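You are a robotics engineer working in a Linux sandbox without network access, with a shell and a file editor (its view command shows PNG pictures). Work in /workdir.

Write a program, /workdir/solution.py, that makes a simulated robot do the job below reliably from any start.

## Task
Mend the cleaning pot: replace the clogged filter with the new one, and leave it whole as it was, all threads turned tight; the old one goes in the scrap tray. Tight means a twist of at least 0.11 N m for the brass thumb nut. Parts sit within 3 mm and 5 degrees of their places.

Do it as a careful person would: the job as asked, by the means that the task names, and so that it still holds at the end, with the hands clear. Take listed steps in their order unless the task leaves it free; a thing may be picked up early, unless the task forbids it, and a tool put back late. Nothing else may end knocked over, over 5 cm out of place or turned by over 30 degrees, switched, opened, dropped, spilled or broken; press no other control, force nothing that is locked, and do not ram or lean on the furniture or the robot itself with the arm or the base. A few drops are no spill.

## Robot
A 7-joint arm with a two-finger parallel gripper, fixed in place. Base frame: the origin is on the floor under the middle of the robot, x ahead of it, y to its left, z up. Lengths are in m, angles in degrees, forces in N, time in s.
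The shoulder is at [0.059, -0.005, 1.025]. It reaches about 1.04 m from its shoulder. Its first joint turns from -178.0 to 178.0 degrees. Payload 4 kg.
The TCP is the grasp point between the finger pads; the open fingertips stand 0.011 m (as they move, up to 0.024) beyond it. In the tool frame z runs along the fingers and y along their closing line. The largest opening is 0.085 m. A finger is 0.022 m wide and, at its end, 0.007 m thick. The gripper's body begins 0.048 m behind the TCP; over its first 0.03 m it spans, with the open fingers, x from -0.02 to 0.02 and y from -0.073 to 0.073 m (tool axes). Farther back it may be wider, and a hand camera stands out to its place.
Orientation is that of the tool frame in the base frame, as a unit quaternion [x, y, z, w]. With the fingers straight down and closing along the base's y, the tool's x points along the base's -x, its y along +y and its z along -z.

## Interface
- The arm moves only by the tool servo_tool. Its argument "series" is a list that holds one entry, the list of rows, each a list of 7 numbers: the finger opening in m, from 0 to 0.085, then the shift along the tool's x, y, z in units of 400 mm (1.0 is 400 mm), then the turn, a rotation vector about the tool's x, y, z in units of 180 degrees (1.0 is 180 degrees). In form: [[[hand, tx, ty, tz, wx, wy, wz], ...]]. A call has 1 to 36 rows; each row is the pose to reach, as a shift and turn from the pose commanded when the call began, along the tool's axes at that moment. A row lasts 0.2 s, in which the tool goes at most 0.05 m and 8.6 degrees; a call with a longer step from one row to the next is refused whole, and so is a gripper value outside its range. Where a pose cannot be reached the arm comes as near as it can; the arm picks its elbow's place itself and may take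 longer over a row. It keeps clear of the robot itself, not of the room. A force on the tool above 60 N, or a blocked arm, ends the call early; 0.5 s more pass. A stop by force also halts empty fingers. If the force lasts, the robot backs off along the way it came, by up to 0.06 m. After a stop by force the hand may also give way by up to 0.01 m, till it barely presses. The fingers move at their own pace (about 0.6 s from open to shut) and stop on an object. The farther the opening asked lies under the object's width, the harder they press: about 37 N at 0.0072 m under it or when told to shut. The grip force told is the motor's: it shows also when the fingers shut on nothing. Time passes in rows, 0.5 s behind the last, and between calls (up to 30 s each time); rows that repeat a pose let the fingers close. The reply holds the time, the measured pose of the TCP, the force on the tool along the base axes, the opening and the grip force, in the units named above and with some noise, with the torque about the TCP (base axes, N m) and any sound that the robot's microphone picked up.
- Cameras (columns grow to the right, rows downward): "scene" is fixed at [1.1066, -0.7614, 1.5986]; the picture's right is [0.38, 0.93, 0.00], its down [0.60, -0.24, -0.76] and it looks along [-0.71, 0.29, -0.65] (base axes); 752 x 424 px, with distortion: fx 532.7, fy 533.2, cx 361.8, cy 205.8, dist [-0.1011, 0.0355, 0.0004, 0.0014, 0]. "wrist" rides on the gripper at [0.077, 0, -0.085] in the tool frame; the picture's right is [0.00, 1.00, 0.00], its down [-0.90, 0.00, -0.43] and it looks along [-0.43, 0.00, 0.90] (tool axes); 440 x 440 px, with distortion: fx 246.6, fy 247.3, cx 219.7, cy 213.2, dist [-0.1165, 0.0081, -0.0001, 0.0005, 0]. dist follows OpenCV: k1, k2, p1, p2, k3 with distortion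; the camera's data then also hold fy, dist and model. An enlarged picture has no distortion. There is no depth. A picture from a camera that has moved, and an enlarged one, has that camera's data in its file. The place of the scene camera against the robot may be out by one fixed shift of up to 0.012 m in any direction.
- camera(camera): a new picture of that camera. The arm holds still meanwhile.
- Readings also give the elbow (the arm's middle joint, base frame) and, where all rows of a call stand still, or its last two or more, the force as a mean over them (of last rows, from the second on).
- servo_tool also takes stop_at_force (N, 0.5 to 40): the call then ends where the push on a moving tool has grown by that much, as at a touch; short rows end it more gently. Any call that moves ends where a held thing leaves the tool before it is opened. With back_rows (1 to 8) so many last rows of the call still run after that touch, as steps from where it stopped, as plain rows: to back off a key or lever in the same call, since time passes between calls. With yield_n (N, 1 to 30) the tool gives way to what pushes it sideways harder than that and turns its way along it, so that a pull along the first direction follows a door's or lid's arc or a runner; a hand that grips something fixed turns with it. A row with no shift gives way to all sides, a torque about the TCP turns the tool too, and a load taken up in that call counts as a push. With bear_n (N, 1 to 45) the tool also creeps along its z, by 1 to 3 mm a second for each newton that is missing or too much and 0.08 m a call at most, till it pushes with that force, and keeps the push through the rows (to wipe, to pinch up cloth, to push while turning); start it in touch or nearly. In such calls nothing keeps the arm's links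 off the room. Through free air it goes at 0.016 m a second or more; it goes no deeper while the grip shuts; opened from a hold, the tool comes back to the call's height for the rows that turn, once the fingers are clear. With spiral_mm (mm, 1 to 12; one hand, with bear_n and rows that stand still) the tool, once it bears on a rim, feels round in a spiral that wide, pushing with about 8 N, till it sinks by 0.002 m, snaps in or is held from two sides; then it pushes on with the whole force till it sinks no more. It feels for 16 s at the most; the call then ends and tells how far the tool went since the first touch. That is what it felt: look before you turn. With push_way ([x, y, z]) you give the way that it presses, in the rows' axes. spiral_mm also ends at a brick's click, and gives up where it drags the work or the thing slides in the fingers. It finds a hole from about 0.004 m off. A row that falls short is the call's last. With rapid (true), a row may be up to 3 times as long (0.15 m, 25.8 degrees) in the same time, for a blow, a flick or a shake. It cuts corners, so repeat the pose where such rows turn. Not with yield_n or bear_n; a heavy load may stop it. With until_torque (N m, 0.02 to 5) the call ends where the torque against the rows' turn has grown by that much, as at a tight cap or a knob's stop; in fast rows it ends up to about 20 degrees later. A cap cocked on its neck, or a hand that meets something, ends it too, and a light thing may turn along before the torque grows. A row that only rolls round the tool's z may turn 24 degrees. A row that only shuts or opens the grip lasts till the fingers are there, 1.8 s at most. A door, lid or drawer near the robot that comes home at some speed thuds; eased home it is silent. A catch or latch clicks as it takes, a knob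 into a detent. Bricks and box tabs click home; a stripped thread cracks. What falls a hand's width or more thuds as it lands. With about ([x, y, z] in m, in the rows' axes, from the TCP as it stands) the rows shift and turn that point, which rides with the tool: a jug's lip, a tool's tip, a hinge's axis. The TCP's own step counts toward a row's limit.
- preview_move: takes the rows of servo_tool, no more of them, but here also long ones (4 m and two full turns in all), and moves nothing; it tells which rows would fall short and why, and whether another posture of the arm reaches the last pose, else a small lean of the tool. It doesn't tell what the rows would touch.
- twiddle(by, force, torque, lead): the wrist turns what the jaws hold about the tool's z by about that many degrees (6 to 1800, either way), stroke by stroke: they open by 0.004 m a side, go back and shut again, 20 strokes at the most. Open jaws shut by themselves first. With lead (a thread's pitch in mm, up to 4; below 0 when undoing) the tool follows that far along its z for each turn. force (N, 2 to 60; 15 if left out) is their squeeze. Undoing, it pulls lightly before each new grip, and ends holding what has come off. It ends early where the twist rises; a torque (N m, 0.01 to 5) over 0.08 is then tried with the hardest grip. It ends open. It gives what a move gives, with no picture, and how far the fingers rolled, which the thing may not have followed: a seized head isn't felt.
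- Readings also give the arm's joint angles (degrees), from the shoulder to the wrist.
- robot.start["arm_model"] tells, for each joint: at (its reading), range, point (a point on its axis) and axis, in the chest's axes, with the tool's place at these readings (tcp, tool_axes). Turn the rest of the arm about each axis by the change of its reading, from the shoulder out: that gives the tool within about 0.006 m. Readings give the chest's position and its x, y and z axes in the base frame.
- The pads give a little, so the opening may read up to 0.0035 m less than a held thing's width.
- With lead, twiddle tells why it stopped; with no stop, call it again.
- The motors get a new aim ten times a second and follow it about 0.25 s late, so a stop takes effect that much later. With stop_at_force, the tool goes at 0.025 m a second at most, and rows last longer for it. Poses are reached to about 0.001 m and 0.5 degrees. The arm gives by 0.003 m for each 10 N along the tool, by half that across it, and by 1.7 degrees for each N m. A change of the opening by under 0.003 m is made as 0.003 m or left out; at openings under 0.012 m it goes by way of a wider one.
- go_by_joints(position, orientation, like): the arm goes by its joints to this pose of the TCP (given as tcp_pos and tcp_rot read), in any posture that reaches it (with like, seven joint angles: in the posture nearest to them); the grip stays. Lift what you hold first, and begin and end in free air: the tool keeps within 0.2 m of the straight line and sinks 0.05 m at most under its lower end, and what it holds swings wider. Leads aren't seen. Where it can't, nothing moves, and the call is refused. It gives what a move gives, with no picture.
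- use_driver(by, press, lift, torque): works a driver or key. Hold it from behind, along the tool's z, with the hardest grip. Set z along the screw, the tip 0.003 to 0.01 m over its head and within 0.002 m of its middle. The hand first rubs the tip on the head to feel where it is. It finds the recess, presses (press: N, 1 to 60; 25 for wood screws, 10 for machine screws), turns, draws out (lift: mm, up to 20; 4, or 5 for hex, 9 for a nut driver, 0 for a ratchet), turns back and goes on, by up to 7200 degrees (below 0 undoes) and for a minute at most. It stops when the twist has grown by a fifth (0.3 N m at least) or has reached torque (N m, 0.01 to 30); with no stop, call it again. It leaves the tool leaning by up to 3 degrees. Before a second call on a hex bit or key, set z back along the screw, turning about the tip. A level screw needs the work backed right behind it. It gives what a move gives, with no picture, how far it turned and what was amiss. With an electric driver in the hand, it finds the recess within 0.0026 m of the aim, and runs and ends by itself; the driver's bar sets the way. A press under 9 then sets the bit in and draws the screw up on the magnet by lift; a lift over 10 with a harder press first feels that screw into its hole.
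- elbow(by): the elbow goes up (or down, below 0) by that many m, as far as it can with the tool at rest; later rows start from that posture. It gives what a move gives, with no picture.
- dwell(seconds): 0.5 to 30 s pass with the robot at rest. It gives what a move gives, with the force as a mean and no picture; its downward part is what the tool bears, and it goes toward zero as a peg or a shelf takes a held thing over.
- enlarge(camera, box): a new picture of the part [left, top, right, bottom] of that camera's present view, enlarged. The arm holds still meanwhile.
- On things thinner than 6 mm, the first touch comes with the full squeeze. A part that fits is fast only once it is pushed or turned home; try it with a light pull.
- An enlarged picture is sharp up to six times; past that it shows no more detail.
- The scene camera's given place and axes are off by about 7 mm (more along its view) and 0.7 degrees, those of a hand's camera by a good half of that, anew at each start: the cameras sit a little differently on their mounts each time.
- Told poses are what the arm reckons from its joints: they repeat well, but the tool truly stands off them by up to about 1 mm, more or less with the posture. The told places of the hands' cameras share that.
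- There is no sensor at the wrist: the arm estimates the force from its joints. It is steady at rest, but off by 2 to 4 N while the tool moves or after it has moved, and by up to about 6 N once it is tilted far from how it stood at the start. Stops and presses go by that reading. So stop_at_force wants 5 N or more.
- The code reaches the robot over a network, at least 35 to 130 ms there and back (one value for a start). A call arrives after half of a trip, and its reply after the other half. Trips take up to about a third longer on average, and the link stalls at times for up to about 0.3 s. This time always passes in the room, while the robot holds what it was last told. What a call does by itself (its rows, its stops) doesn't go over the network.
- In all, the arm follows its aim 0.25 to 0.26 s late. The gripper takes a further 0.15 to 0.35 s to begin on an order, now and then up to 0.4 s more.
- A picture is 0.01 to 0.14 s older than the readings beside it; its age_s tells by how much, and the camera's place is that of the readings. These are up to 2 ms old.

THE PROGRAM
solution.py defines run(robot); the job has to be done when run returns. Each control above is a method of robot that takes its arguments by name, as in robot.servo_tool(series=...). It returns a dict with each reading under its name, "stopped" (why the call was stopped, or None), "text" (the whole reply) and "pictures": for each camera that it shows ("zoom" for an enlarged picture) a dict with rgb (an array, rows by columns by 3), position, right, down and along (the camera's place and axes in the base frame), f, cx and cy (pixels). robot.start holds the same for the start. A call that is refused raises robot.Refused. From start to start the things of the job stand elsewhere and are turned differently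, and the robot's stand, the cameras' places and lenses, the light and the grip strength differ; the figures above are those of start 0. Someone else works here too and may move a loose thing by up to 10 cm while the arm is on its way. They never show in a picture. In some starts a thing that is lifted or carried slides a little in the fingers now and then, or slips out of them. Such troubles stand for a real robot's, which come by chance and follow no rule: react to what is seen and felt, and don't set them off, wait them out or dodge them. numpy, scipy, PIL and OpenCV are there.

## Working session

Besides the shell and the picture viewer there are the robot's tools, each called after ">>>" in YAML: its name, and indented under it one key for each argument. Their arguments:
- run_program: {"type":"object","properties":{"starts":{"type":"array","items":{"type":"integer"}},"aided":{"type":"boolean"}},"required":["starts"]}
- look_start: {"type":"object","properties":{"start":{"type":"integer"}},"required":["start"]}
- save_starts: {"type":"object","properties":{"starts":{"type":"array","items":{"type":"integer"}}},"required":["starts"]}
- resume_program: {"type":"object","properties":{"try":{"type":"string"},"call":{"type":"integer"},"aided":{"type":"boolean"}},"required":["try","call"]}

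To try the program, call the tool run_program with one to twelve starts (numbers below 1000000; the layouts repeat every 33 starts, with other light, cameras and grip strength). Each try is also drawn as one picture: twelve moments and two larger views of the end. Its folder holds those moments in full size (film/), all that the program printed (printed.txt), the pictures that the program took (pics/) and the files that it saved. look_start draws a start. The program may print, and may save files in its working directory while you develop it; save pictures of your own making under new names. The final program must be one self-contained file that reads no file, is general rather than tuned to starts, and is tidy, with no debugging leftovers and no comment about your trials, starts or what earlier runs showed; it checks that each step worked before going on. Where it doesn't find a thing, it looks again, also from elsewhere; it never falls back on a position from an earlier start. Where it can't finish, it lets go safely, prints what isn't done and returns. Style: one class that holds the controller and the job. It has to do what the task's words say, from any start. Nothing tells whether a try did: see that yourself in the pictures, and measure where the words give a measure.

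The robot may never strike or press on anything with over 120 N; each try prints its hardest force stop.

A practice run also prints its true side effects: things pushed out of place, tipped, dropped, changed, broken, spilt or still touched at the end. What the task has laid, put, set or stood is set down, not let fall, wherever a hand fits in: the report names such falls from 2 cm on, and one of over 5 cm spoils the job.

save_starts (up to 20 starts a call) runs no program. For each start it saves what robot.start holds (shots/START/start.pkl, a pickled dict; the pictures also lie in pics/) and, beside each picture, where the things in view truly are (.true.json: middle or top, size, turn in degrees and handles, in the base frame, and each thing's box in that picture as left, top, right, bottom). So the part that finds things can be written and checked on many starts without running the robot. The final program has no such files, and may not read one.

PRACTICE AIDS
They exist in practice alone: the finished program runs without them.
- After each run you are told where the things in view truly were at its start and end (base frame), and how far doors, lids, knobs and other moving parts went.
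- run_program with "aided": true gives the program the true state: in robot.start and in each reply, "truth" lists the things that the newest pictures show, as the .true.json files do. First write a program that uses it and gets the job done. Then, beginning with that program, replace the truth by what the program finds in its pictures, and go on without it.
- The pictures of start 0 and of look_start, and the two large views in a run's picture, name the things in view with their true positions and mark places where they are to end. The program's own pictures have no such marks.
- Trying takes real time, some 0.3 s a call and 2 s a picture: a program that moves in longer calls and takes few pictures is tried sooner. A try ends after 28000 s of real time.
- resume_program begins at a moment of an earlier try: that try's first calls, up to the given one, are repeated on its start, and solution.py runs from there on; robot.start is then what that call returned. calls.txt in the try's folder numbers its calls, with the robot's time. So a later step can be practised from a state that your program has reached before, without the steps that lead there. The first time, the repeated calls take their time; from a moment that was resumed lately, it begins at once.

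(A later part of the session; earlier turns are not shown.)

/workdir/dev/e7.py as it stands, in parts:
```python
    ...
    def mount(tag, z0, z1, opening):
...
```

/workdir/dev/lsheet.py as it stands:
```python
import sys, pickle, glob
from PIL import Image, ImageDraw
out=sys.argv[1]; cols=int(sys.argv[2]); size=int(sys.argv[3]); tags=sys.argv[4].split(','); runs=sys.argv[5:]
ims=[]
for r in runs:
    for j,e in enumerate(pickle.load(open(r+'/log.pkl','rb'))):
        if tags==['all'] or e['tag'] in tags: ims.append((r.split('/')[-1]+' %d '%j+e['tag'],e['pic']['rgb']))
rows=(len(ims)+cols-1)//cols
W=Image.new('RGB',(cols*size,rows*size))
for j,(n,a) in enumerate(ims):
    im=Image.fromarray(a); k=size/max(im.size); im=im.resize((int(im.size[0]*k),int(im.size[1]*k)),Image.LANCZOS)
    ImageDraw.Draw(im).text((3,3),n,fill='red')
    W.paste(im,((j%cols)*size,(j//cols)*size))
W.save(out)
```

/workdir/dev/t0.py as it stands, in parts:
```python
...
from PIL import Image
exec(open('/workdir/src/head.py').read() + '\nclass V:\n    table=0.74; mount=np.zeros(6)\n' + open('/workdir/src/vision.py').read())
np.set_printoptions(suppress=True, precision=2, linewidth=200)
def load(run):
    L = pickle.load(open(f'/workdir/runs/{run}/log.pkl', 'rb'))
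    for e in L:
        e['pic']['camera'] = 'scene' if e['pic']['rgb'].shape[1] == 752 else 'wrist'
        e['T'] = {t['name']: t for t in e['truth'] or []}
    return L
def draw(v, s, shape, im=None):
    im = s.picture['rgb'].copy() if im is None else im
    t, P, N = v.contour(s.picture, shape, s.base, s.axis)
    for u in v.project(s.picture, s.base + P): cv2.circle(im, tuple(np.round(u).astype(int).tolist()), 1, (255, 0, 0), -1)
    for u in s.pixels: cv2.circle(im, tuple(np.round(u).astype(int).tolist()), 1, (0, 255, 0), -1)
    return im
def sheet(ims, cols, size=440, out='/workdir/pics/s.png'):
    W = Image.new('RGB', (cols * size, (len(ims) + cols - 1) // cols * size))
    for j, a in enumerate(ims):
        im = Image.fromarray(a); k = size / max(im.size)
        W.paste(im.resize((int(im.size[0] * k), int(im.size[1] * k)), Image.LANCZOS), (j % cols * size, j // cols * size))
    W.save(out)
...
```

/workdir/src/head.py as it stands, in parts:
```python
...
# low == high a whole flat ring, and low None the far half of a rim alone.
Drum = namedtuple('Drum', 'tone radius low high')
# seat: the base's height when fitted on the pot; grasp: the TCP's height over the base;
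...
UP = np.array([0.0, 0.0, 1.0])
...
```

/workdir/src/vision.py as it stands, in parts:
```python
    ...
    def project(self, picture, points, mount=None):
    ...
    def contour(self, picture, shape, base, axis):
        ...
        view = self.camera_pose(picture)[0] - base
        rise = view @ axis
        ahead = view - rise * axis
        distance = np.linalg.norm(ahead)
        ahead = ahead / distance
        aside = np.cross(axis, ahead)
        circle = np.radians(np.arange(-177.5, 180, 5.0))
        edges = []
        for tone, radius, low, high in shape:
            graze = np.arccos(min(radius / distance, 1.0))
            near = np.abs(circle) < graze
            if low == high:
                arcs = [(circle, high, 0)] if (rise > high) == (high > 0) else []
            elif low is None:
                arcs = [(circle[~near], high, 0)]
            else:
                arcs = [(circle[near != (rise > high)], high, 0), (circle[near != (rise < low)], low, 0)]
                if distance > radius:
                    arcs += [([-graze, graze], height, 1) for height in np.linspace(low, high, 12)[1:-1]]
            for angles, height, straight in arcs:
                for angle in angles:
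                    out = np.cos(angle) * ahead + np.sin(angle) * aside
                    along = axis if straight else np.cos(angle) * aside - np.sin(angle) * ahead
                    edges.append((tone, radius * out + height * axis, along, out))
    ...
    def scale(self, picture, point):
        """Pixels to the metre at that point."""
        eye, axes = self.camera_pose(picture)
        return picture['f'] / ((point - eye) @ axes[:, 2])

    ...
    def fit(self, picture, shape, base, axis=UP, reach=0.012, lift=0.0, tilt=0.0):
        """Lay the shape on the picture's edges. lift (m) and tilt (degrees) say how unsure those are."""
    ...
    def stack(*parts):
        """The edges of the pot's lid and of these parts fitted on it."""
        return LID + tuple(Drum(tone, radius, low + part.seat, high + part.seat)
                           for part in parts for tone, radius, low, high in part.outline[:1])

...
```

```bash
cd /workdir; for s in 0 3 4 5 6 7 8 10 11 12 15 16; do echo "#### $s"; grep -E 'inhand|stopped|sound|new filter|grip t' runs/014_start$s/log.txt | sed 's/yaw.*F \[/F [/; s/T \[[^]]*\]//; s/q4,7 [-0-9.]* [-0-9.]*//' | cut -c1-200 | tr -s ' ' | tr '\n' ';'; echo; done; python dev/lsheet.py pics/s.png 10 200 fgrip,carry,dwide,dzoom runs/014_start{0,3,4,7,15,16}
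```

```text
#### 0
 new filter [0.464, -0.644, 0.753] -75.0 0; new filter [0.464, -0.644, 0.753] -75.0 0;== grip t 38.1 p [0.4625, -0.6424, 0.7718] F [1.4, -0.86, 0.61] o 0.0264 36.7 ; new filter [0.465, -0.644, 0.753] -75.0 0; inhand [ 0. 0.3 18. ] 6; inhand [-0.1 0.7 18.5] 6; inhand [-0.4 -0.4 18.9] 7; inhand [-0.3 0.1 17.8] 6;== carry t 53.4 p [0.3003, -0.4415, 0.9356] F [0.8, 1.0, 0.1] o 0.0 29.2 heard: thud | stopped in row 4: the held thing left the tool; the commanded pose is now the measured one; inhand [ 41.4 -14.2 182.8] 90; new filter [0.333, -0.472, 0.753] -44.0 90; new filter [0.333, -0.472, 0.753] -44.0 90;
#### 3
 new filter [0.311, -0.539, 0.753] -97.0 0; new filter [0.311, -0.539, 0.753] -97.0 0;== grip t 37.5 p [0.3116, -0.539, 0.7727] F [1.4, 0.63, -0.41] o 0.0252 33.8 ; new filter [0.311, -0.539, 0.754] -99.0 1; inhand [-0.8 0. 15.6] 2; inhand [-0. -0.2 15.1] 1; inhand [-0.9 -0.1 12.4] 1; inhand [-0.4 -0.5 11.4] 1; inhand [-0.3 -1. 11.5] 1; inhand [-0.3 -0.6 11.9] 1; new filter [0.395, -0.419, 0.753] -122.0 90; new filter [0.395, -0.419, 0.753] -122.0 90;
#### 4
 new filter [0.375, -0.584, 0.753] -92.0 0; new filter [0.375, -0.584, 0.753] -92.0 0;== grip t 38.7 p [0.3751, -0.5832, 0.7726] F [0.66, 0.07, 0.59] o 0.0256 34.3 ; new filter [0.375, -0.584, 0.754] -94.0 1; inhand [ 0.3 0.6 19.1] 0; inhand [ 0.1 0.1 19.7] 1; inhand [-0.1 0.2 19.1] 1; inhand [ 0.4 0.2 19.3] 0; inhand [ 0.2 -0.3 19.7] 1; inhand [ 1.2 0.1 19.6] 0; new filter [0.173, -0.39, 0.753] -67.0 90; new filter [0.173, -0.39, 0.753] -67.0 90;
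#### 5
 new filter [0.344, -0.641, 0.753] -99.0 0; new filter [0.344, -0.641, 0.753] -99.0 0;== grip t 39.0 p [0.3434, -0.6407, 0.7721] F [-1.63, -0.91, 1.94] o 0.0252 35.5 ; new filter [0.345, -0.641, 0.753] -101.0 0; inhand [ 0.6 -0.7 18.5] 0; inhand [ 1. -1. 18.3] 1; inhand [ 0.3 -0.6 19.1] 1; inhand [ 0.8 -1.5 18.7] 0; inhand [ 1.2 -1.4 18.8] 1; inhand [ 0.4 -0.5 18.9] 0; new filter [0.149, -0.401, 0.753] -98.0 0; new filter [0.149, -0.401, 0.753] -98.0 0;
#### 6
 new filter [0.429, -0.655, 0.753] -95.0 0; new filter [0.429, -0.655, 0.753] -95.0 0;== grip t 37.8 p [0.4286, -0.6537, 0.7724] F [-1.19, -1.14, -0.52] o 0.0252 41.9 ; new filter [0.429, -0.655, 0.753] -96.0 0; inhand [ 0.8 -0.6 18.7] 5; inhand [ 0.7 0. 19. ] 5; inhand [ 0.3 -0.2 19.1] 5; inhand [ 0.3 0.6 19.4] 5; inhand [ 0.4 -0.1 19.4] 5; inhand [ 0.7 0.2 19.3] 5; new filter [0.149, -0.4, 0.753] -85.0 0; new filter [0.149, -0.4, 0.753] -85.0 0;
#### 7
 new filter [0.317, -0.643, 0.753] -70.0 0; new filter [0.317, -0.643, 0.753] -70.0 0;== grip t 38.7 p [0.317, -0.643, 0.7717] F [-0.11, -0.31, -0.26] o 0.0 33.6 ; new filter [0.264, -0.667, 0.753] -84.0 0; inhand [ 183.1 -218. 182.2] 0; new filter [0.264, -0.667, 0.753] -84.0 0; new filter [0.264, -0.667, 0.753] -84.0 0;
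#### 8
 new filter [0.433, -0.565, 0.753] -61.0 0; new filter [0.433, -0.565, 0.753] -61.0 0;== grip t 38.8 p [0.4334, -0.5658, 0.7724] F [1.21, -1.08, 0.71] o 0.0255 44.0 ; new filter [0.433, -0.565, 0.753] -61.0 0; inhand [-0.8 -0.5 18.9] 0; inhand [-0.5 -0.2 19. ] 0; inhand [-1. -0.1 19.1] 0; inhand [-0.9 -0.6 19.3] 0; inhand [-1.2 0.1 19. ] 0; inhand [-1. -0.2 18.4] 0; new filter [0.148, -0.399, 0.753] -33.0 0; new filter [0.148, -0.399, 0.753] -33.0 0;
#### 10
 new filter [0.354, -0.588, 0.753] -95.0 0; new filter [0.354, -0.588, 0.753] -95.0 0;== grip t 38.6 p [0.3537, -0.588, 0.7723] F [0.81, 2.03, 0.53] o 0.0257 40.6 ; new filter [0.354, -0.588, 0.753] -96.0 0; inhand [-0.3 -0.3 19.2] 0; inhand [ 0.2 -0.4 19. ] 0; inhand [-0.3 -0.6 18.5] 1; inhand [ 0.3 -0. 17.4] 0; inhand [ 0.9 -0.5 16.4] 1; inhand [ 0.5 -0.6 12.5] 0; new filter [0.15, -0.401, 0.753] -85.0 0; new filter [0.15, -0.401, 0.753] -85.0 0;
#### 11
 new filter [0.369, -0.529, 0.753] -102.0 0; new filter [0.369, -0.529, 0.753] -102.0 0;== grip t 37.7 p [0.3698, -0.5288, 0.7724] F [-1.23, -0.41, 0.53] o 0.0256 41.8 ; new filter [0.369, -0.529, 0.754] -101.0 0; inhand [-0.5 0.4 18.8] 1; inhand [ 0.2 0.4 18.3] 0; inhand [-1.2 -0. 19.2] 0; inhand [-0.4 0.2 18.7] 0; inhand [-0.4 -0.2 18.5] 0; inhand [-0.3 0.6 18.1] 0; new filter [0.149, -0.4, 0.753] -71.0 0; new filter [0.149, -0.4, 0.753] -71.0 0;
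#### 12
 new filter [0.335, -0.557, 0.753] -98.0 0; new filter [0.335, -0.557, 0.753] -98.0 0;== grip t 38.1 p [0.3353, -0.5574, 0.772] F [1.26, -0.16, -0.47] o 0.0252 23.7 ; new filter [0.335, -0.557, 0.753] -98.0 0; inhand [-0.3 0.6 19.1] 0; inhand [-0.2 0.3 17.5] 0; inhand [-1. -0.1 18.3] 1; inhand [-0.4 0.4 18.1] 1; inhand [-1. 0.3 13.8] 0; inhand [-0.9 0.5 13.2] 0; new filter [-0.002, -0.401, 0.753] -91.0 0; new filter [-0.002, -0.401, 0.753] -91.0 0;
#### 15
 new filter [0.385, -0.636, 0.753] -87.0 0; new filter [0.385, -0.636, 0.753] -87.0 0;== grip t 38.0 p [0.3851, -0.6352, 0.7721] F [0.51, 0.13, 0.42] o 0.0258 42.5 ; new filter [0.386, -0.635, 0.754] -88.0 0;== carry t 42.7 p [0.0506, -0.4794, 0.9353] F [0.6, 0.6, -1.3] o 0.0 34.3 heard: thud | stopped in row 11: the held thing left the tool; the commanded pose is now the measured one; inhand [ 6.1 -13.3 182.3] 0; new filter [0.064, -0.486, 0.753] -152.0 0; new filter [0.064, -0.486, 0.753] -152.0 0;
#### 16
 new filter [0.378, -0.57, 0.753] -76.0 0; new filter [0.378, -0.57, 0.753] -76.0 0;== grip t 38.8 p [0.3788, -0.5703, 0.7722] F [-1.64, -0.57, -0.08] o 0.0263 28.6 ; new filter [0.379, -0.57, 0.754] -76.0 1; inhand [-0.2 -0.7 18.7] 1; inhand [-0.6 -0.2 18.2] 1; inhand [ 0.2 0.2 18.5] 1; inhand [-0.1 0.3 18.7] 1; inhand [ 0.1 0.2 18.6] 1; inhand [-0.1 -0. 18.3] 0; new filter [0.001, -0.401, 0.753] -59.0 0; new filter [0.001, -0.401, 0.753] -59.0 0;
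```

View /workdir/pics/s.png

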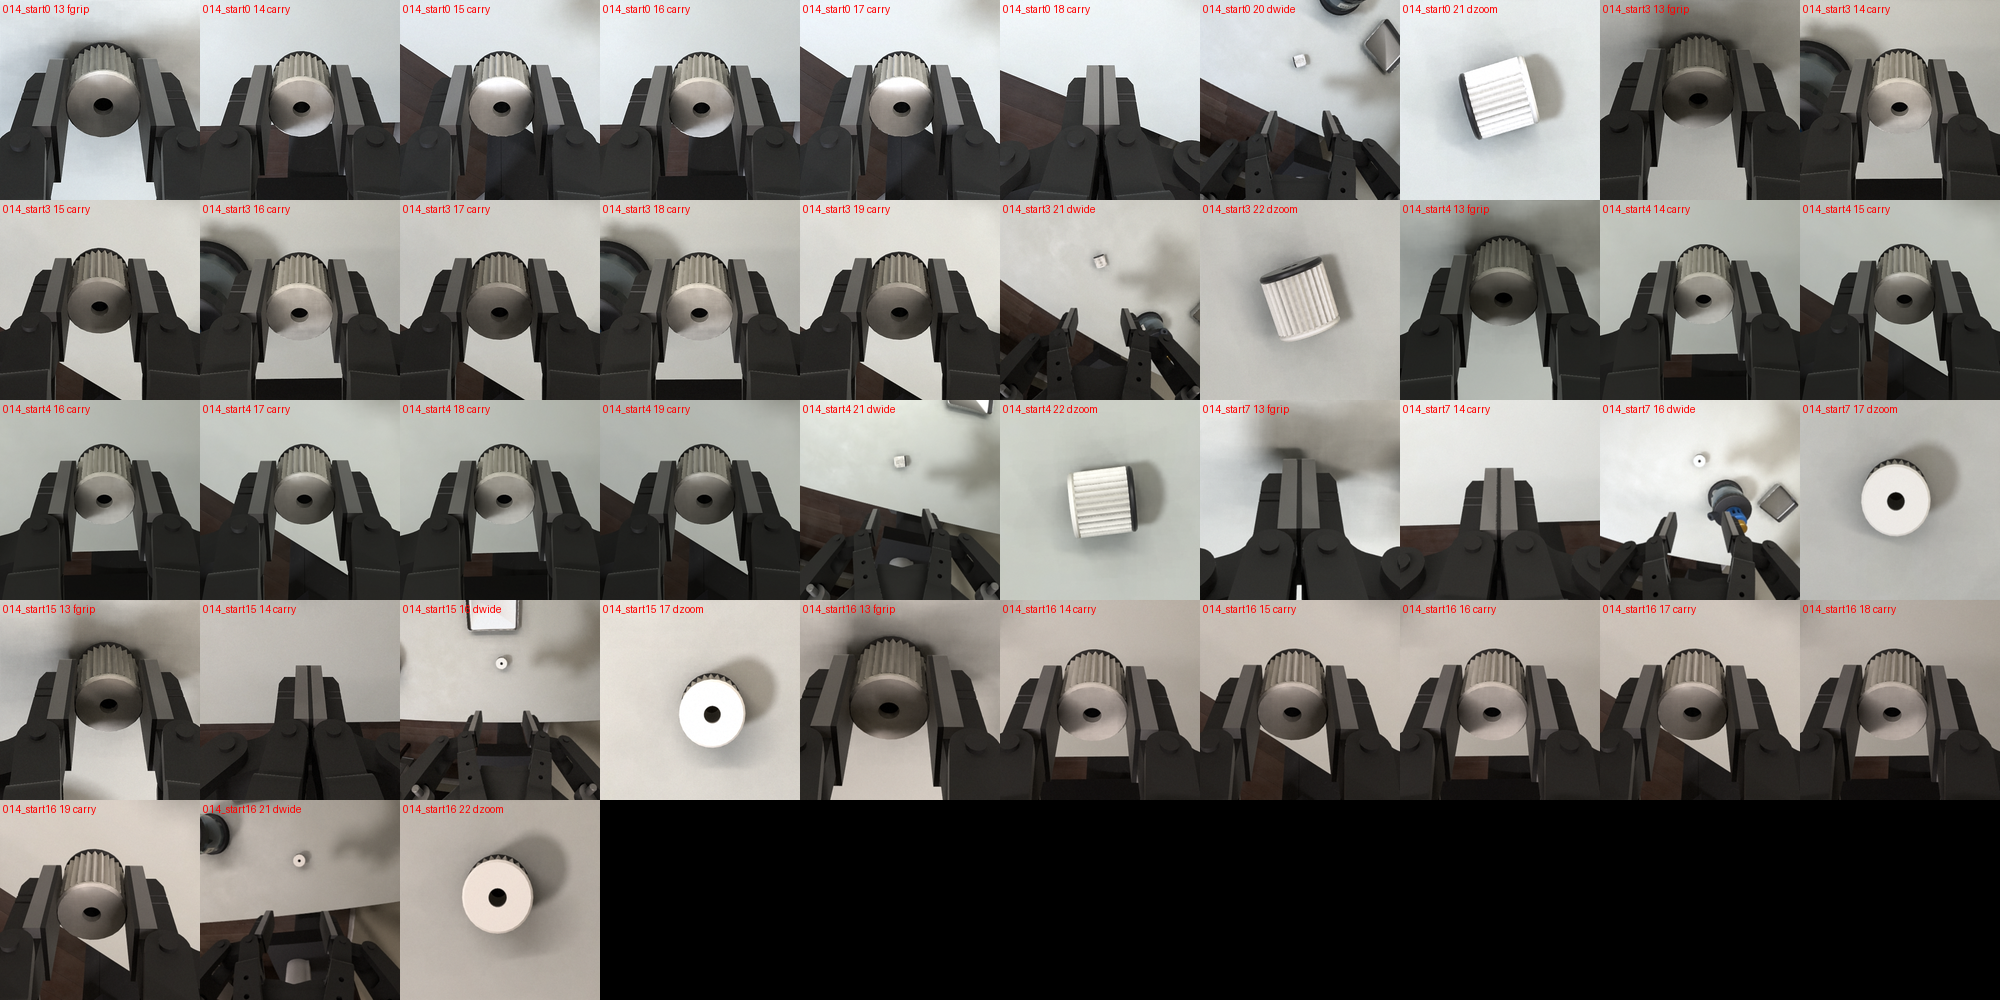

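```bash
cd /workdir && python - <<'E'
import re
s=open('src/vision.py').read()
s=s.replace("""        for tone, radius, low, high in shape:
            graze = np.arccos(min(radius / distance, 1.0))
            near = np.abs(circle) < graze
            if low == high:
                arcs = [(circle, high, 0)] if (rise > high) == (high > 0) else []
            elif low is None:
                arcs = [(circle[~near], high, 0)]
            else:""","""        for tone, radius, low, high, side in shape:
            graze = np.arccos(min(radius / distance, 1.0))
            near = np.abs(circle) < graze
            if low == high:
                arcs = [(circle[{'near': np.abs(circle) < 1.6, 'far': ~near, 'all': near | True}[side]], high, 0)]
            else:""")
s=s.replace("""tuple(Drum(tone, radius, low + part.seat, high + part.seat)
                           for part in parts for tone, radius, low, high in part.outline[:1])""","""tuple(edge._replace(low=edge.low + part.seat, high=edge.high + part.seat)
                           for part in parts for edge in part.outline[:1])""")
open('src/vision.py','w').write(s)
h=open('src/head.py').read()
h=h.replace("Drum = namedtuple('Drum', 'tone radius low high')","Edge = namedtuple('Edge', 'tone radius low high side')")
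h=h[:h.index('LID =')]+"""LID = (Edge('dark', 0.0408, 0.0845, 0.0845, 'far'),)
STUD_TOP = 0.127
KNURL = (Edge('brass', 0.0128, 0.005, 0.016, 'all'),)
CAGE = (Edge('blue', 0.0181, 0.0, 0.029, 'all'),)
CAP = (Edge('any', 0.0128, 0.026, 0.026, 'far'), Edge('dark', 0.0032, 0.026, 0.026, 'near'),
       Edge('dark', 0.0128, 0.0005, 0.0005, 'near'))
"""+h[h.index('NUT ='):]
open('src/head.py','w').write(h)
E
cat > dev/t1.py <<'E'
from t0 import *
import t0
starts = (0, 3, 4, 5, 6, 7, 8, 10, 11, 12, 15, 16)
D = []
for i in starts:
    L = load(f'014_start{i}'); T = L[0]['T']
    ax = np.array([*T['brass thumb nut']['centre'][:2], 0.74]); f = np.array([*L[8]['T']['new filter']['centre'][:2], 0.74])
    D.append(dict(i=i, v=V(), ax=ax, f=f, t=(ax.copy(), f.copy()), P=[e['pic'] for e in L if e['tag'] == 'p'], F=[e['pic'] for e in L if e['tag'] == 'f' and 'new filter' in e['T'] and np.linalg.norm(e['T']['new filter']['centre'][:2] - f[:2]) < 0.002], L=L))
    if i == 7: print([(e['tag'], e['T'].get('new filter', {}).get('centre'), e['r']['tcp_pos']) for e in L[8:14]])
g = np.array([0.0408, 0.0845, 0.0181, 0.088, 0.117, 0.0128, 0.123, 0.0128, 0.0032, 0.0128, 0.0005])
names = 'lid_r lid_h g_r g_low g_high n_r n_low cap_r hole_r gas_r gas_h'.split()
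def shapes(g):
    return ((Edge('dark', g[0], g[1], g[1], 'far'), Edge('blue', g[2], g[3], g[4], 'all'), Edge('brass', g[5], g[6], 0.134, 'all')),
            (Edge('any', g[7], .026, .026, 'far'), Edge('dark', g[8], .026, .026, 'near'), Edge('dark', g[9], g[10], g[10], 'near')))
def describe(points, shape):
    r = np.hypot(points[:, 0], points[:, 1]); k = np.array([min(range(len(shape)), key=lambda j: abs(shape[j].radius - rr) + max(0, shape[j].low - z, z - shape[j].high)) for rr, z in zip(r, points[:, 2])])
    lo = np.array([e.low for e in shape])[k]; hi = np.array([e.high for e in shape])[k]
    return k, points[:, :2] / r[:, None], (points[:, 2] - lo) / np.maximum(hi - lo, 1e-3)
def rebuild(desc, shape):
    k, u, t = desc; A = np.array([[e.radius, e.low, e.high] for e in shape])[k]
    return np.c_[u * A[:, :1], A[:, 1] + t * (A[:, 2] - A[:, 1])]
for it in range(3):
    sh = shapes(g)
    for d in D:
        v = d['v']; d['S'] = []
        for w, pics, b in ((0, d['P'], d['ax']), (1, d['F'], d['f'])):
            if it == 0 and w == 1: continue
            for p in pics:
                s = v.fit(p, sh[w], b, reach=0.02 if it == 0 else 0.003, lift=0.01 if it == 0 else 0.002)
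                d['S'].append((w, s, describe(s.points, sh[w])))
    def res(x, split=False):
        sh = shapes(x[:11]); out = []; per = {}
        for j, d in enumerate(D):
            y = x[11 + 10 * j:21 + 10 * j]
            for w, s, desc in d['S']:
                b = np.r_[y[6 + 2 * w:8 + 2 * w], 0.74]; P = b + rebuild(desc, sh[w])
                e = np.sum((d['v'].project(s.picture, P, y[:6]) - s.pixels) * s.normals, 1) / d['v'].scale(s.picture, P.mean(0))
                out.append(e / 0.001)
                if split:
                    for k in range(3): per.setdefault((w, k), []).extend(e[desc[0] == k])
            out += [y[:3] / 0.005, y[3:6] / 0.007, (y[8:] - d['f'][:2]) / 0.01]
        out.append((x[:11] - g) / 0.003)
        return per if split else np.concatenate(out)
    x = np.r_[g, np.concatenate([np.r_[d['v'].mount, d['ax'][:2], d['f'][:2]] for d in D])]
    x = least_squares(res, x, x_scale=1e-3, max_nfev=5).x; g = x[:11]
    for j, d in enumerate(D):
        y = x[11 + 10 * j:21 + 10 * j]; d['v'].mount = y[:6]; d['ax'][:2] = y[6:8]; d['f'][:2] = y[8:]
    print(dict(zip(names, (g * 1000).round(2).tolist())), {k: (len(e), round(1000 * float(np.std(e)), 2)) for k, e in res(x, True).items() if len(e)})
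sh = shapes(g)
for d in D:
    v = d['v']; print(d['i'], v.mount[:3] * 1000, np.degrees(v.mount[3:]), 'pot', (d['ax'] - d['t'][0])[:2] * 1000, 'fil', (d['f'] - d['t'][1])[:2] * 1000)
    print('    free z pot', np.array([v.fit(p, sh[0], d['ax'], reach=0.002, lift=0.01).base[2] - 0.74 for p in d['P']]) * 1000, 'fil', np.array([v.fit(p, sh[1], d['f'], reach=0.002, lift=0.01).base[2] - 0.74 for p in d['F']]) * 1000)
    print('    xy pot', np.array([np.linalg.norm(v.fit(p, sh[0], d['ax'], reach=0.002).base - d['ax']) for p in d['P']]) * 1000, 'lid', np.array([np.linalg.norm(v.fit(p, sh[0][:1], d['ax'], reach=0.002).base - d['ax']) for p in d['P']]) * 1000)
pickle.dump((g, {d['i']: (d['v'].mount, d['ax'], d['f']) for d in D}), open('/workdir/dev/cal.pkl', 'wb'))
E
cd dev && time python t1.py
```

```text
[('fwide', [0.317, -0.643, 0.753], [0.3026, -0.6058, 0.9347]), ('f', [0.317, -0.643, 0.753], [0.3026, -0.6058, 0.9347]), ('f', [0.317, -0.643, 0.753], [0.3177, -0.6432, 0.8517]), ('f', [0.264, -0.667, 0.753], [0.3168, -0.643, 0.8072]), ('f', [0.264, -0.667, 0.753], [0.3171, -0.6429, 0.7715]), ('fgrip', [0.264, -0.667, 0.753], [0.317, -0.643, 0.7717])]
{'lid_r': 40.8, 'lid_h': 83.86, 'g_r': 17.94, 'g_low': 88.68, 'g_high': 117.71, 'n_r': 12.63, 'n_low': 122.41, 'cap_r': 12.8, 'hole_r': 3.2, 'gas_r': 12.8, 'gas_h': 0.5} {(0, 0): (3441, 0.19), (0, 1): (6035, 0.15), (0, 2): (7271, 0.2)}
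{'lid_r': 40.85, 'lid_h': 83.62, 'g_r': 17.93, 'g_low': 88.63, 'g_high': 117.82, 'n_r': 12.61, 'n_low': 122.32, 'cap_r': 12.89, 'hole_r': 3.06, 'gas_r': 13.0, 'gas_h': 1.56} {(0, 0): (3592, 0.18), (0, 1): (6076, 0.16), (0, 2): (7421, 0.2), (1, 0): (1872, 0.17), (1, 1): (1656, 0.18), (1, 2): (1500, 0.14)}
{'lid_r': 40.86, 'lid_h': 83.58, 'g_r': 17.92, 'g_low': 88.62, 'g_high': 117.82, 'n_r': 12.61, 'n_low': 122.31, 'cap_r': 12.89, 'hole_r': 3.05, 'gas_r': 13.0, 'gas_h': 1.58} {(0, 0): (3584, 0.18), (0, 1): (6079, 0.16), (0, 2): (7433, 0.2), (1, 0): (1873, 0.17), (1, 1): (1656, 0.18), (1, 2): (1485, 0.14)}
0 [-0.61  1.3  -0.1 ] [-0.24  0.25  0.06] pot [-1.34  1.39] fil [-1.75  1.21]
    free z pot [ 0.08  0.12  0.17  0.19  0.33 -0.21 -0.21] fil [ 0.97 -0.55 -0.4  -0.35]
    xy pot [0.04 0.15 0.15 0.08 0.21 0.24 0.1 ] lid [0.06 0.36 0.18 0.17 0.19 0.16 0.41]
3 [ 0.63  3.83 -3.87] [ 0.11 -0.02 -0.24] pot [0.43 0.6 ] fil [-0.28  0.11]
    free z pot [ 0.05  0.05  0.25  0.08  0.08 -0.03 -0.19] fil [ 1.   -0.35 -0.12 -0.04]
    xy pot [0.09 0.04 0.13 0.12 0.12 0.13 0.05] lid [0.11 0.13 0.16 0.   0.24 0.14 0.07]
4 [-1.02  2.37 -8.08] [-0.04 -0.06  0.39] pot [ 0.03 -0.6 ] fil [-0.88 -0.34]
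    free z pot [-0.11 -0.05  0.15 -0.1  -0.17 -0.3   0.09] fil [ 1.22 -0.24  0.24  0.08]
    xy pot [0.1  0.17 0.1  0.15 0.12 0.16 0.11] lid [0.07 0.11 0.1  0.09 0.17 0.11 0.02]
5 [ 4.3  -2.36  0.62] [ 0.29 -0.05  0.14] pot [-1.96  1.2 ] fil [-1.6   0.38]
    free z pot [-0.04  0.11 -0.24 -0.13  0.09 -0.14 -0.11] fil [0.71 0.25 0.37 0.35]
    xy pot [0.06 0.03 0.1  0.07 0.26 0.11 0.11] lid [0.07 0.15 0.07 0.09 0.31 0.19 0.04]
6 [-0.87  2.64 -2.45] [0.27 0.1  0.02] pot [ 0.51 -0.68] fil [ 0.58 -1.53]
    free z pot [ 0.19  0.44  0.01 -0.03 -0.04 -0.2  -0.19] fil [1.45 0.28 0.17 0.11]
    xy pot [0.02 0.27 0.08 0.03 0.01 0.15 0.29] lid [0.1  0.4  0.13 0.16 0.19 0.31 0.09]
7 [ 0.66 -0.14  2.12] [-0.31  0.03  0.26] pot [1.36 0.55] fil [1.15 0.06]
    free z pot [ 0.07 -0.22 -0.01  0.15  0.01 -0.14  0.09] fil [ 1.61 -0.45]
    xy pot [0.04 0.08 0.08 0.13 0.18 0.17 0.1 ] lid [0.03 0.21 0.15 0.05 0.23 0.2  0.09]
8 [-2.31 -0.04  6.54] [ 0.01 -0.04  0.26] pot [-0.31 -0.48] fil [-0.35 -0.03]
    free z pot [-0.36 -0.13  0.1   0.14 -0.1  -0.06 -0.06] fil [ 0.63 -0.23  0.11  0.27]
    xy pot [0.06 0.15 0.07 0.18 0.08 0.26 0.15] lid [0.05 0.11 0.09 0.24 0.04 0.18 0.09]
10 [-3.83  0.85 -2.23] [0.14 0.   0.19] pot [-0.38  0.16] fil [-0.92  0.44]
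    free z pot [ 0.1   0.08  0.32  0.01 -0.12  0.2  -0.2 ] fil [ 0.75 -0.35 -0.18 -0.04]
    xy pot [0.04 0.03 0.11 0.06 0.15 0.05 0.09] lid [0.07 0.11 0.08 0.05 0.13 0.05 0.05]
11 [ 0.6   2.25 -3.02] [-0.1   0.22 -0.11] pot [-0.36  0.81] fil [-0.59  0.1 ]
    free z pot [ 0.11 -0.09  0.23  0.   -0.03 -0.02 -0.34] fil [ 1.39  0.07  0.15 -0.11]
    xy pot [0.03 0.07 0.14 0.08 0.06 0.11 0.14] lid [0.02 0.11 0.14 0.05 0.08 0.17 0.13]
12 [-0.53 -3.22 -1.39] [-0.29 -0.13  0.13] pot [-0.13  1.17] fil [-0.21  1.21]
    free z pot [-0.16 -0.32  0.11  0.13  0.32 -0.13 -0.1 ] fil [ 0.58 -0.42 -0.26 -0.24]
    xy pot [0.07 0.13 0.07 0.06 0.09 0.11 0.08] lid [0.07 0.13 0.1  0.12 0.07 0.1  0.12]
15 [ -2.97   0.11 -10.75] [-0.08 -0.13 -0.23] pot [-1.75 -0.44] fil [-1.81 -0.61]
    free z pot [ 0.04  0.    0.03  0.2  -0.07 -0.16 -0.03] fil [ 0.8  -0.05 -0.2  -0.33]
    xy pot [0.04 0.2  0.1  0.11 0.15 0.08 0.15] lid [0.09 0.32 0.06 0.17 0.01 0.1  0.05]
16 [3.05 1.67 6.2 ] [-0.06 -0.08 -0.5 ] pot [-0.76 -1.04] fil [-0.73 -0.67]
    free z pot [ 0.09 -0.02  0.33  0.24  0.26  0.05 -0.4 ] fil [ 1.4  -0.18 -0.09  0.22]
    xy pot [0.03 0.11 0.1  0.15 0.19 0.14 0.28] lid [0.02 0.34 0.11 0.19 0.28 0.18 0.35]
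real	0m49.988s
user	0m49.503s
sys	0m1.623s
```

```bash
cd /workdir && python - <<'E'
h=open('src/head.py').read()
h=h[:h.index('LID =')]+"""LID = (Edge('dark', 0.04086, 0.0836, 0.0836, 'far'),)
STUD_TOP = 0.127
KNURL = (Edge('brass', 0.0126, 0.0043, 0.016, 'all'),)
CAGE = (Edge('blue', 0.0179, 0.0006, 0.0298, 'all'),)
CAP = (Edge('any', 0.0129, 0.026, 0.026, 'far'), Edge('dark', 0.00305, 0.026, 0.026, 'near'),
       Edge('dark', 0.013, 0.0016, 0.0016, 'near'))
"""+h[h.index('NUT ='):]
open('src/head.py','w').write(h)
E
cat > dev/t2.py <<'E'
from t0 import *
g, C = pickle.load(open('/workdir/dev/cal.pkl', 'rb')); ims = []
for i in C:
    L = load(f'014_start{i}'); v = V(); v.mount = C[i][0]; print(i)
    for e in L:
        if e['tag'] in ('fgrip', 'carry') and e['r']['opening'] > 0.01:
            p = np.array(e['r']['tcp_pos']); R = Rotation.from_quat(e['r']['tcp_rot']).as_matrix()
            if e['tag'] == 'fgrip':
                s = v.fit(e['pic'], CAP, C[i][2], reach=0.004); ref = (s.base - p) @ R; ax = UP @ R; print('   ref', ref * 1000)
            b = p + R @ ref; a = R @ ax
            s = max((v.fit(e['pic'], CAP, b + dz * a, a, reach=0.002, lift=0.004) for dz in (0, 0.003, 0.006)), key=lambda s: s.quality)
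            s2 = v.fit(e['pic'], CAP, s.base, a, reach=0.001, lift=0.004, tilt=5)
            t = (np.array(e['T']['new filter']['centre']) - p) @ R
            print('   ', e['tag'], (s.base - p) @ R * 1000 - ref * 1000, round(s.quality, 2), '| tilt', (s2.base - p) @ R * 1000 - ref * 1000, np.degrees((s2.axis - a) @ R)[:2], '| true', (t * 1000 - [0, 0, 19]).round(1))
            if i in (3, 16, 12): ims.append(draw(v, s, CAP)[60:330, 85:355])
sheet(ims, 7, 280)
E
cd dev && python t2.py
```

```text
0
   ref [-3.48  0.15 31.61]
    fgrip [-0.24  0.    0.32] 0.94 | tilt [-0.24 -0.03  0.51] [-0.48  0.1 ] | true [ 0.5 -1.2 -0. ]
    carry [ 0.18  0.36 -0.84] 0.98 | tilt [ 0.12  0.36 -0.46] [-0.71 -0.05] | true [ 0.   0.3 -1. ]
    carry [ 0.    0.09 -0.63] 0.99 | tilt [-0.08  0.08 -0.15] [-0.88  0.07] | true [-0.1  0.7 -0.5]
    carry [ 0.23  0.33 -0.42] 0.95 | tilt [ 0.22  0.34 -0.06] [-0.83 -0.06] | true [-0.4 -0.4 -0.1]
    carry [-0.06 -0.05 -0.61] 0.96 | tilt [-0.21 -0.01 -0.04] [-0.91 -0.05] | true [-0.3  0.1 -1.2]
3
   ref [-1.54 -0.35 32.7 ]
    fgrip [ 0.46  0.01 -0.59] 0.95 | tilt [ 0.44 -0.22 -0.24] [-0.82  0.66] | true [-0.3  0.4 -0.3]
    carry [ 0.01 -0.53 -2.89] 0.91 | tilt [-0.27 -0.44 -2.1 ] [-0.82 -0.28] | true [-0.8  0.  -3.4]
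    carry [ 0.15 -0.04 -3.19] 0.96 | tilt [ 0.16 -0.01 -3.24] [ 0.08 -0.09] | true [-0.  -0.2 -3.9]
    carry [-0.01 -0.29 -6.65] 0.95 | tilt [ 0.   -0.23 -6.63] [-0.12 -0.23] | true [-0.9 -0.1 -6.6]
    carry [ 0.24 -0.15 -6.67] 0.97 | tilt [ 0.38 -0.17 -6.82] [-0.07  0.04] | true [-0.4 -0.5 -7.6]
    carry [ 0.23 -0.58 -6.92] 0.95 | tilt [ 0.25 -0.52 -6.87] [-0.21 -0.19] | true [-0.3 -1.  -7.5]
    carry [ 0.5  -0.21 -6.69] 0.97 | tilt [ 0.58 -0.2  -6.76] [-0.08 -0.05] | true [-0.3 -0.6 -7.1]
4
   ref [ 0.43  0.57 32.6 ]
    fgrip [ 0.24 -0.01 -0.31] 0.93 | tilt [0.28 0.2  0.08] [-1.11 -0.52] | true [ 0.7  0.5 -0.4]
    carry [-0.19 -0.28 -0.01] 0.99 | tilt [-0.31 -0.13  0.82] [-1.5  -0.58] | true [0.3 0.6 0.1]
    carry [-0.74 -0.06  0.15] 0.97 | tilt [-0.61  0.09  0.45] [-1.17 -0.48] | true [0.1 0.1 0.7]
    carry [-0.2  -0.39  0.14] 0.97 | tilt [-0.22 -0.23  0.79] [-1.47 -0.56] | true [-0.1  0.2  0.1]
    carry [-0.64  0.21  0.31] 0.97 | tilt [-0.49  0.34  0.59] [-1.23 -0.4 ] | true [0.4 0.2 0.3]
    carry [-0.31 -0.31  0.08] 0.96 | tilt [-0.33 -0.15  0.73] [-1.45 -0.61] | true [ 0.2 -0.3  0.7]
    carry [-0.42 -0.01  0.15] 0.99 | tilt [-0.27  0.14  0.41] [-1.19 -0.47] | true [1.2 0.1 0.6]
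5
   ref [-0.77  0.19 32.1 ]
    fgrip [ 0.38 -0.01 -0.46] 0.88 | tilt [0.34 0.01 0.24] [-1.77 -0.04] | true [ 1.  -1.2  0.1]
    carry [ 0.2   0.5  -0.99] 0.93 | tilt [ 0.32  0.59 -0.79] [-0.97 -0.31] | true [ 0.6 -0.7 -0.5]
    carry [-0.12  0.04 -0.41] 0.94 | tilt [ 0.03  0.11 -0.13] [-1.33 -0.27] | true [ 1.  -1.  -0.7]
    carry [ 0.29  0.02 -0.9 ] 0.93 | tilt [ 0.39  0.13 -0.63] [-1.06 -0.38] | true [ 0.3 -0.6  0.1]
    carry [ 0.13  0.07 -0.68] 0.95 | tilt [ 0.23  0.12 -0.33] [-1.36 -0.19] | true [ 0.8 -1.5 -0.3]
    carry [ 0.39  0.09 -1.01] 0.93 | tilt [ 0.53  0.18 -0.78] [-1.12 -0.34] | true [ 1.2 -1.4 -0.2]
    carry [-0.48  0.34 -0.29] 0.95 | tilt [-0.36  0.4   0.02] [-1.3  -0.18] | true [ 0.4 -0.5 -0.1]
6
   ref [-0.01 -0.   32.52]
    fgrip [-0.  0.  0.] 0.92 | tilt [-0.02 -0.06  0.4 ] [-0.89  0.16] | true [-0.3  0.2  0.4]
    carry [-0.09 -0.64 -0.35] 0.91 | tilt [-0.1  -0.67 -0.14] [-0.43  0.08] | true [ 0.8 -0.6 -0.3]
    carry [-0.07  0.11 -0.25] 0.92 | tilt [-0.21  0.1   0.28] [-0.7  0.1] | true [0.7 0.  0. ]
    carry [-0.42 -0.55 -0.26] 0.91 | tilt [-0.44 -0.56 -0.04] [-0.42  0.06] | true [ 0.3 -0.2  0.1]
    carry [-0.08  0.41 -0.01] 0.92 | tilt [-0.21  0.41  0.47] [-0.64  0.02] | true [0.3 0.6 0.4]
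    carry [-0.35 -0.15 -0.37] 0.89 | tilt [-0.35 -0.19 -0.18] [-0.4   0.11] | true [ 0.4 -0.1  0.4]
    carry [-0.14  0.2  -0.29] 0.92 | tilt [-0.26  0.19  0.19] [-0.64  0.05] | true [0.7 0.2 0.3]
7
8
   ref [-1.2   0.22 32.4 ]
    fgrip [ 0.1  -0.   -0.12] 0.97 | tilt [0.19 0.03 0.24] [-1.38 -0.1 ] | true [-0.9 -0.1  0.4]
    carry [ 0.41 -0.13 -0.04] 0.92 | tilt [ 0.29 -0.09  0.86] [-1.94 -0.14] | true [-0.8 -0.5 -0.1]
    carry [ 0.1   0.43 -0.06] 0.99 | tilt [0.22 0.39 0.24] [-1.33  0.2 ] | true [-0.5 -0.2 -0. ]
    carry [ 0.12 -0.25  0.14] 0.95 | tilt [ 0.04 -0.24  0.95] [-1.87 -0.13] | true [-1.  -0.1  0.1]
    carry [-0.07  0.48  0.07] 0.96 | tilt [0.05 0.45 0.38] [-1.33  0.19] | true [-0.9 -0.6  0.3]
    carry [0.01 0.05 0.19] 0.93 | tilt [-0.09  0.1   1.  ] [-1.82 -0.22] | true [-1.2  0.1  0. ]
    carry [-0.13  0.58 -0.21] 0.98 | tilt [-0.02  0.55  0.1 ] [-1.32  0.19] | true [-1.  -0.2 -0.6]
10
   ref [-0.91  0.07 32.3 ]
    fgrip [ 0.02 -0.   -0.02] 0.96 | tilt [0.11 0.06 0.26] [-1.04 -0.16] | true [ 0.1 -0.2  0.3]
    carry [-0.07  0.42  0.07] 0.96 | tilt [-0.13  0.45  0.64] [-1.19 -0.1 ] | true [-0.3 -0.3  0.2]
    carry [ 0.14 -0.14 -0.43] 0.96 | tilt [ 0.14 -0.13 -0.04] [-1.    0.06] | true [ 0.2 -0.4  0. ]
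    carry [-0.12  0.09 -0.2 ] 0.96 | tilt [-0.2   0.11  0.42] [-1.22 -0.11] | true [-0.3 -0.6 -0.5]
    carry [ 0.48 -0.12 -1.79] 0.93 | tilt [ 0.47 -0.22 -1.42] [-0.97  0.43] | true [ 0.3 -0.  -1.6]
    carry [ 0.58  0.06 -2.78] 0.93 | tilt [ 0.66  0.02 -2.36] [-1.36  0.16] | true [ 0.9 -0.5 -2.6]
    carry [ 0.32 -0.37 -6.38] 0.95 | tilt [ 0.51 -0.45 -6.21] [-1.19  0.37] | true [ 0.5 -0.6 -6.5]
11
   ref [-1.34  0.32 32.4 ]
    fgrip [ 0.15 -0.   -0.19] 0.96 | tilt [0.29 0.14 0.2 ] [-1.56 -0.42] | true [-0.3  0.7 -0.6]
    carry [ 0.65 -0.18 -0.64] 0.94 | tilt [ 0.31 -0.16  0.77] [-2.11 -0.44] | true [-0.5  0.4 -0.2]
    carry [ 0.24 -0.46 -0.46] 0.99 | tilt [ 0.33 -0.37  0.03] [-1.6  -0.19] | true [ 0.2  0.4 -0.7]
    carry [-0.22 -0.25 -0.29] 0.91 | tilt [-0.45 -0.14  1.06] [-2.41 -0.52] | true [-1.2 -0.   0.2]
    carry [ 0.18 -0.14 -0.48] 0.99 | tilt [ 0.29 -0.05 -0.05] [-1.57 -0.23] | true [-0.4  0.2 -0.3]
    carry [ 0.51  0.09 -0.87] 0.95 | tilt [0.22 0.13 0.45] [-1.99 -0.38] | true [-0.4 -0.2 -0.5]
    carry [ 0.53 -0.22 -0.56] 0.97 | tilt [ 0.66 -0.14 -0.12] [-1.75 -0.24] | true [-0.3  0.6 -0.9]
12
   ref [-1.44 -0.42 32.01]
    fgrip [-0.28  0.01  0.36] 0.95 | tilt [-0.29 -0.1   0.95] [-1.67  0.39] | true [-0.4  0.2  0. ]
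    carry [-0.56  0.22  0.5 ] 0.84 | tilt [-1.15  0.19  2.5 ] [-2.91  0.09] | true [-0.3  0.6  0.1]
    carry [-0.59 -0.21 -0.37] 0.97 | tilt [-0.41 -0.3  -0.08] [-1.49  0.31] | true [-0.2  0.3 -1.5]
    carry [-0.48  0.25 -1.01] 0.87 | tilt [-0.99  0.2   0.82] [-2.81  0.23] | true [-1.  -0.1 -0.7]
    carry [-0.56 -0.24 -0.56] 0.96 | tilt [-0.42 -0.32 -0.23] [-1.46  0.35] | true [-0.4  0.4 -0.9]
    carry [-0.73  0.26 -5.37] 0.91 | tilt [-0.54  0.18 -5.15] [-1.38  0.26] | true [-1.   0.3 -5.2]
    carry [-0.5  -0.05 -4.88] 0.98 | tilt [-0.2  -0.15 -4.75] [-1.44  0.34] | true [-0.9  0.5 -5.8]
15
   ref [-0.5   0.83 32.1 ]
    fgrip [ 0.22 -0.01 -0.27] 0.95 | tilt [ 0.31 -0.06  0.04] [-1.13  0.16] | true [ 0.2 -1.  -0.9]
16
   ref [-0.91  0.48 32.2 ]
    fgrip [ 0.47  0.02 -0.52] 0.93 | tilt [ 0.7   0.32 -0.31] [-1.4  -0.84] | true [-0.2 -0.3 -0.8]
    carry [ 1.04 -0.32 -0.62] 1.0 | tilt [ 0.96 -0.15  0.17] [-1.86 -0.98] | true [-0.2 -0.7 -0.3]
    carry [ 0.13  0.44 -0.62] 1.0 | tilt [ 0.29  0.53 -0.29] [-1.62 -0.38] | true [-0.6 -0.2 -0.8]
    carry [ 0.75  0.01 -0.36] 0.99 | tilt [0.72 0.17 0.32] [-1.82 -0.88] | true [ 0.2  0.2 -0.5]
    carry [ 0.09  0.38 -0.29] 1.0 | tilt [0.13 0.45 0.22] [-1.57 -0.22] | true [-0.1  0.3 -0.3]
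    carry [ 0.88  0.01 -0.38] 1.0 | tilt [0.86 0.15 0.25] [-1.66 -0.77] | true [ 0.1  0.2 -0.4]
    carry [ 0.28  0.27 -0.53] 1.0 | tilt [ 0.42  0.41 -0.14] [-1.62 -0.42] | true [-0.1 -0.  -0.7]
```

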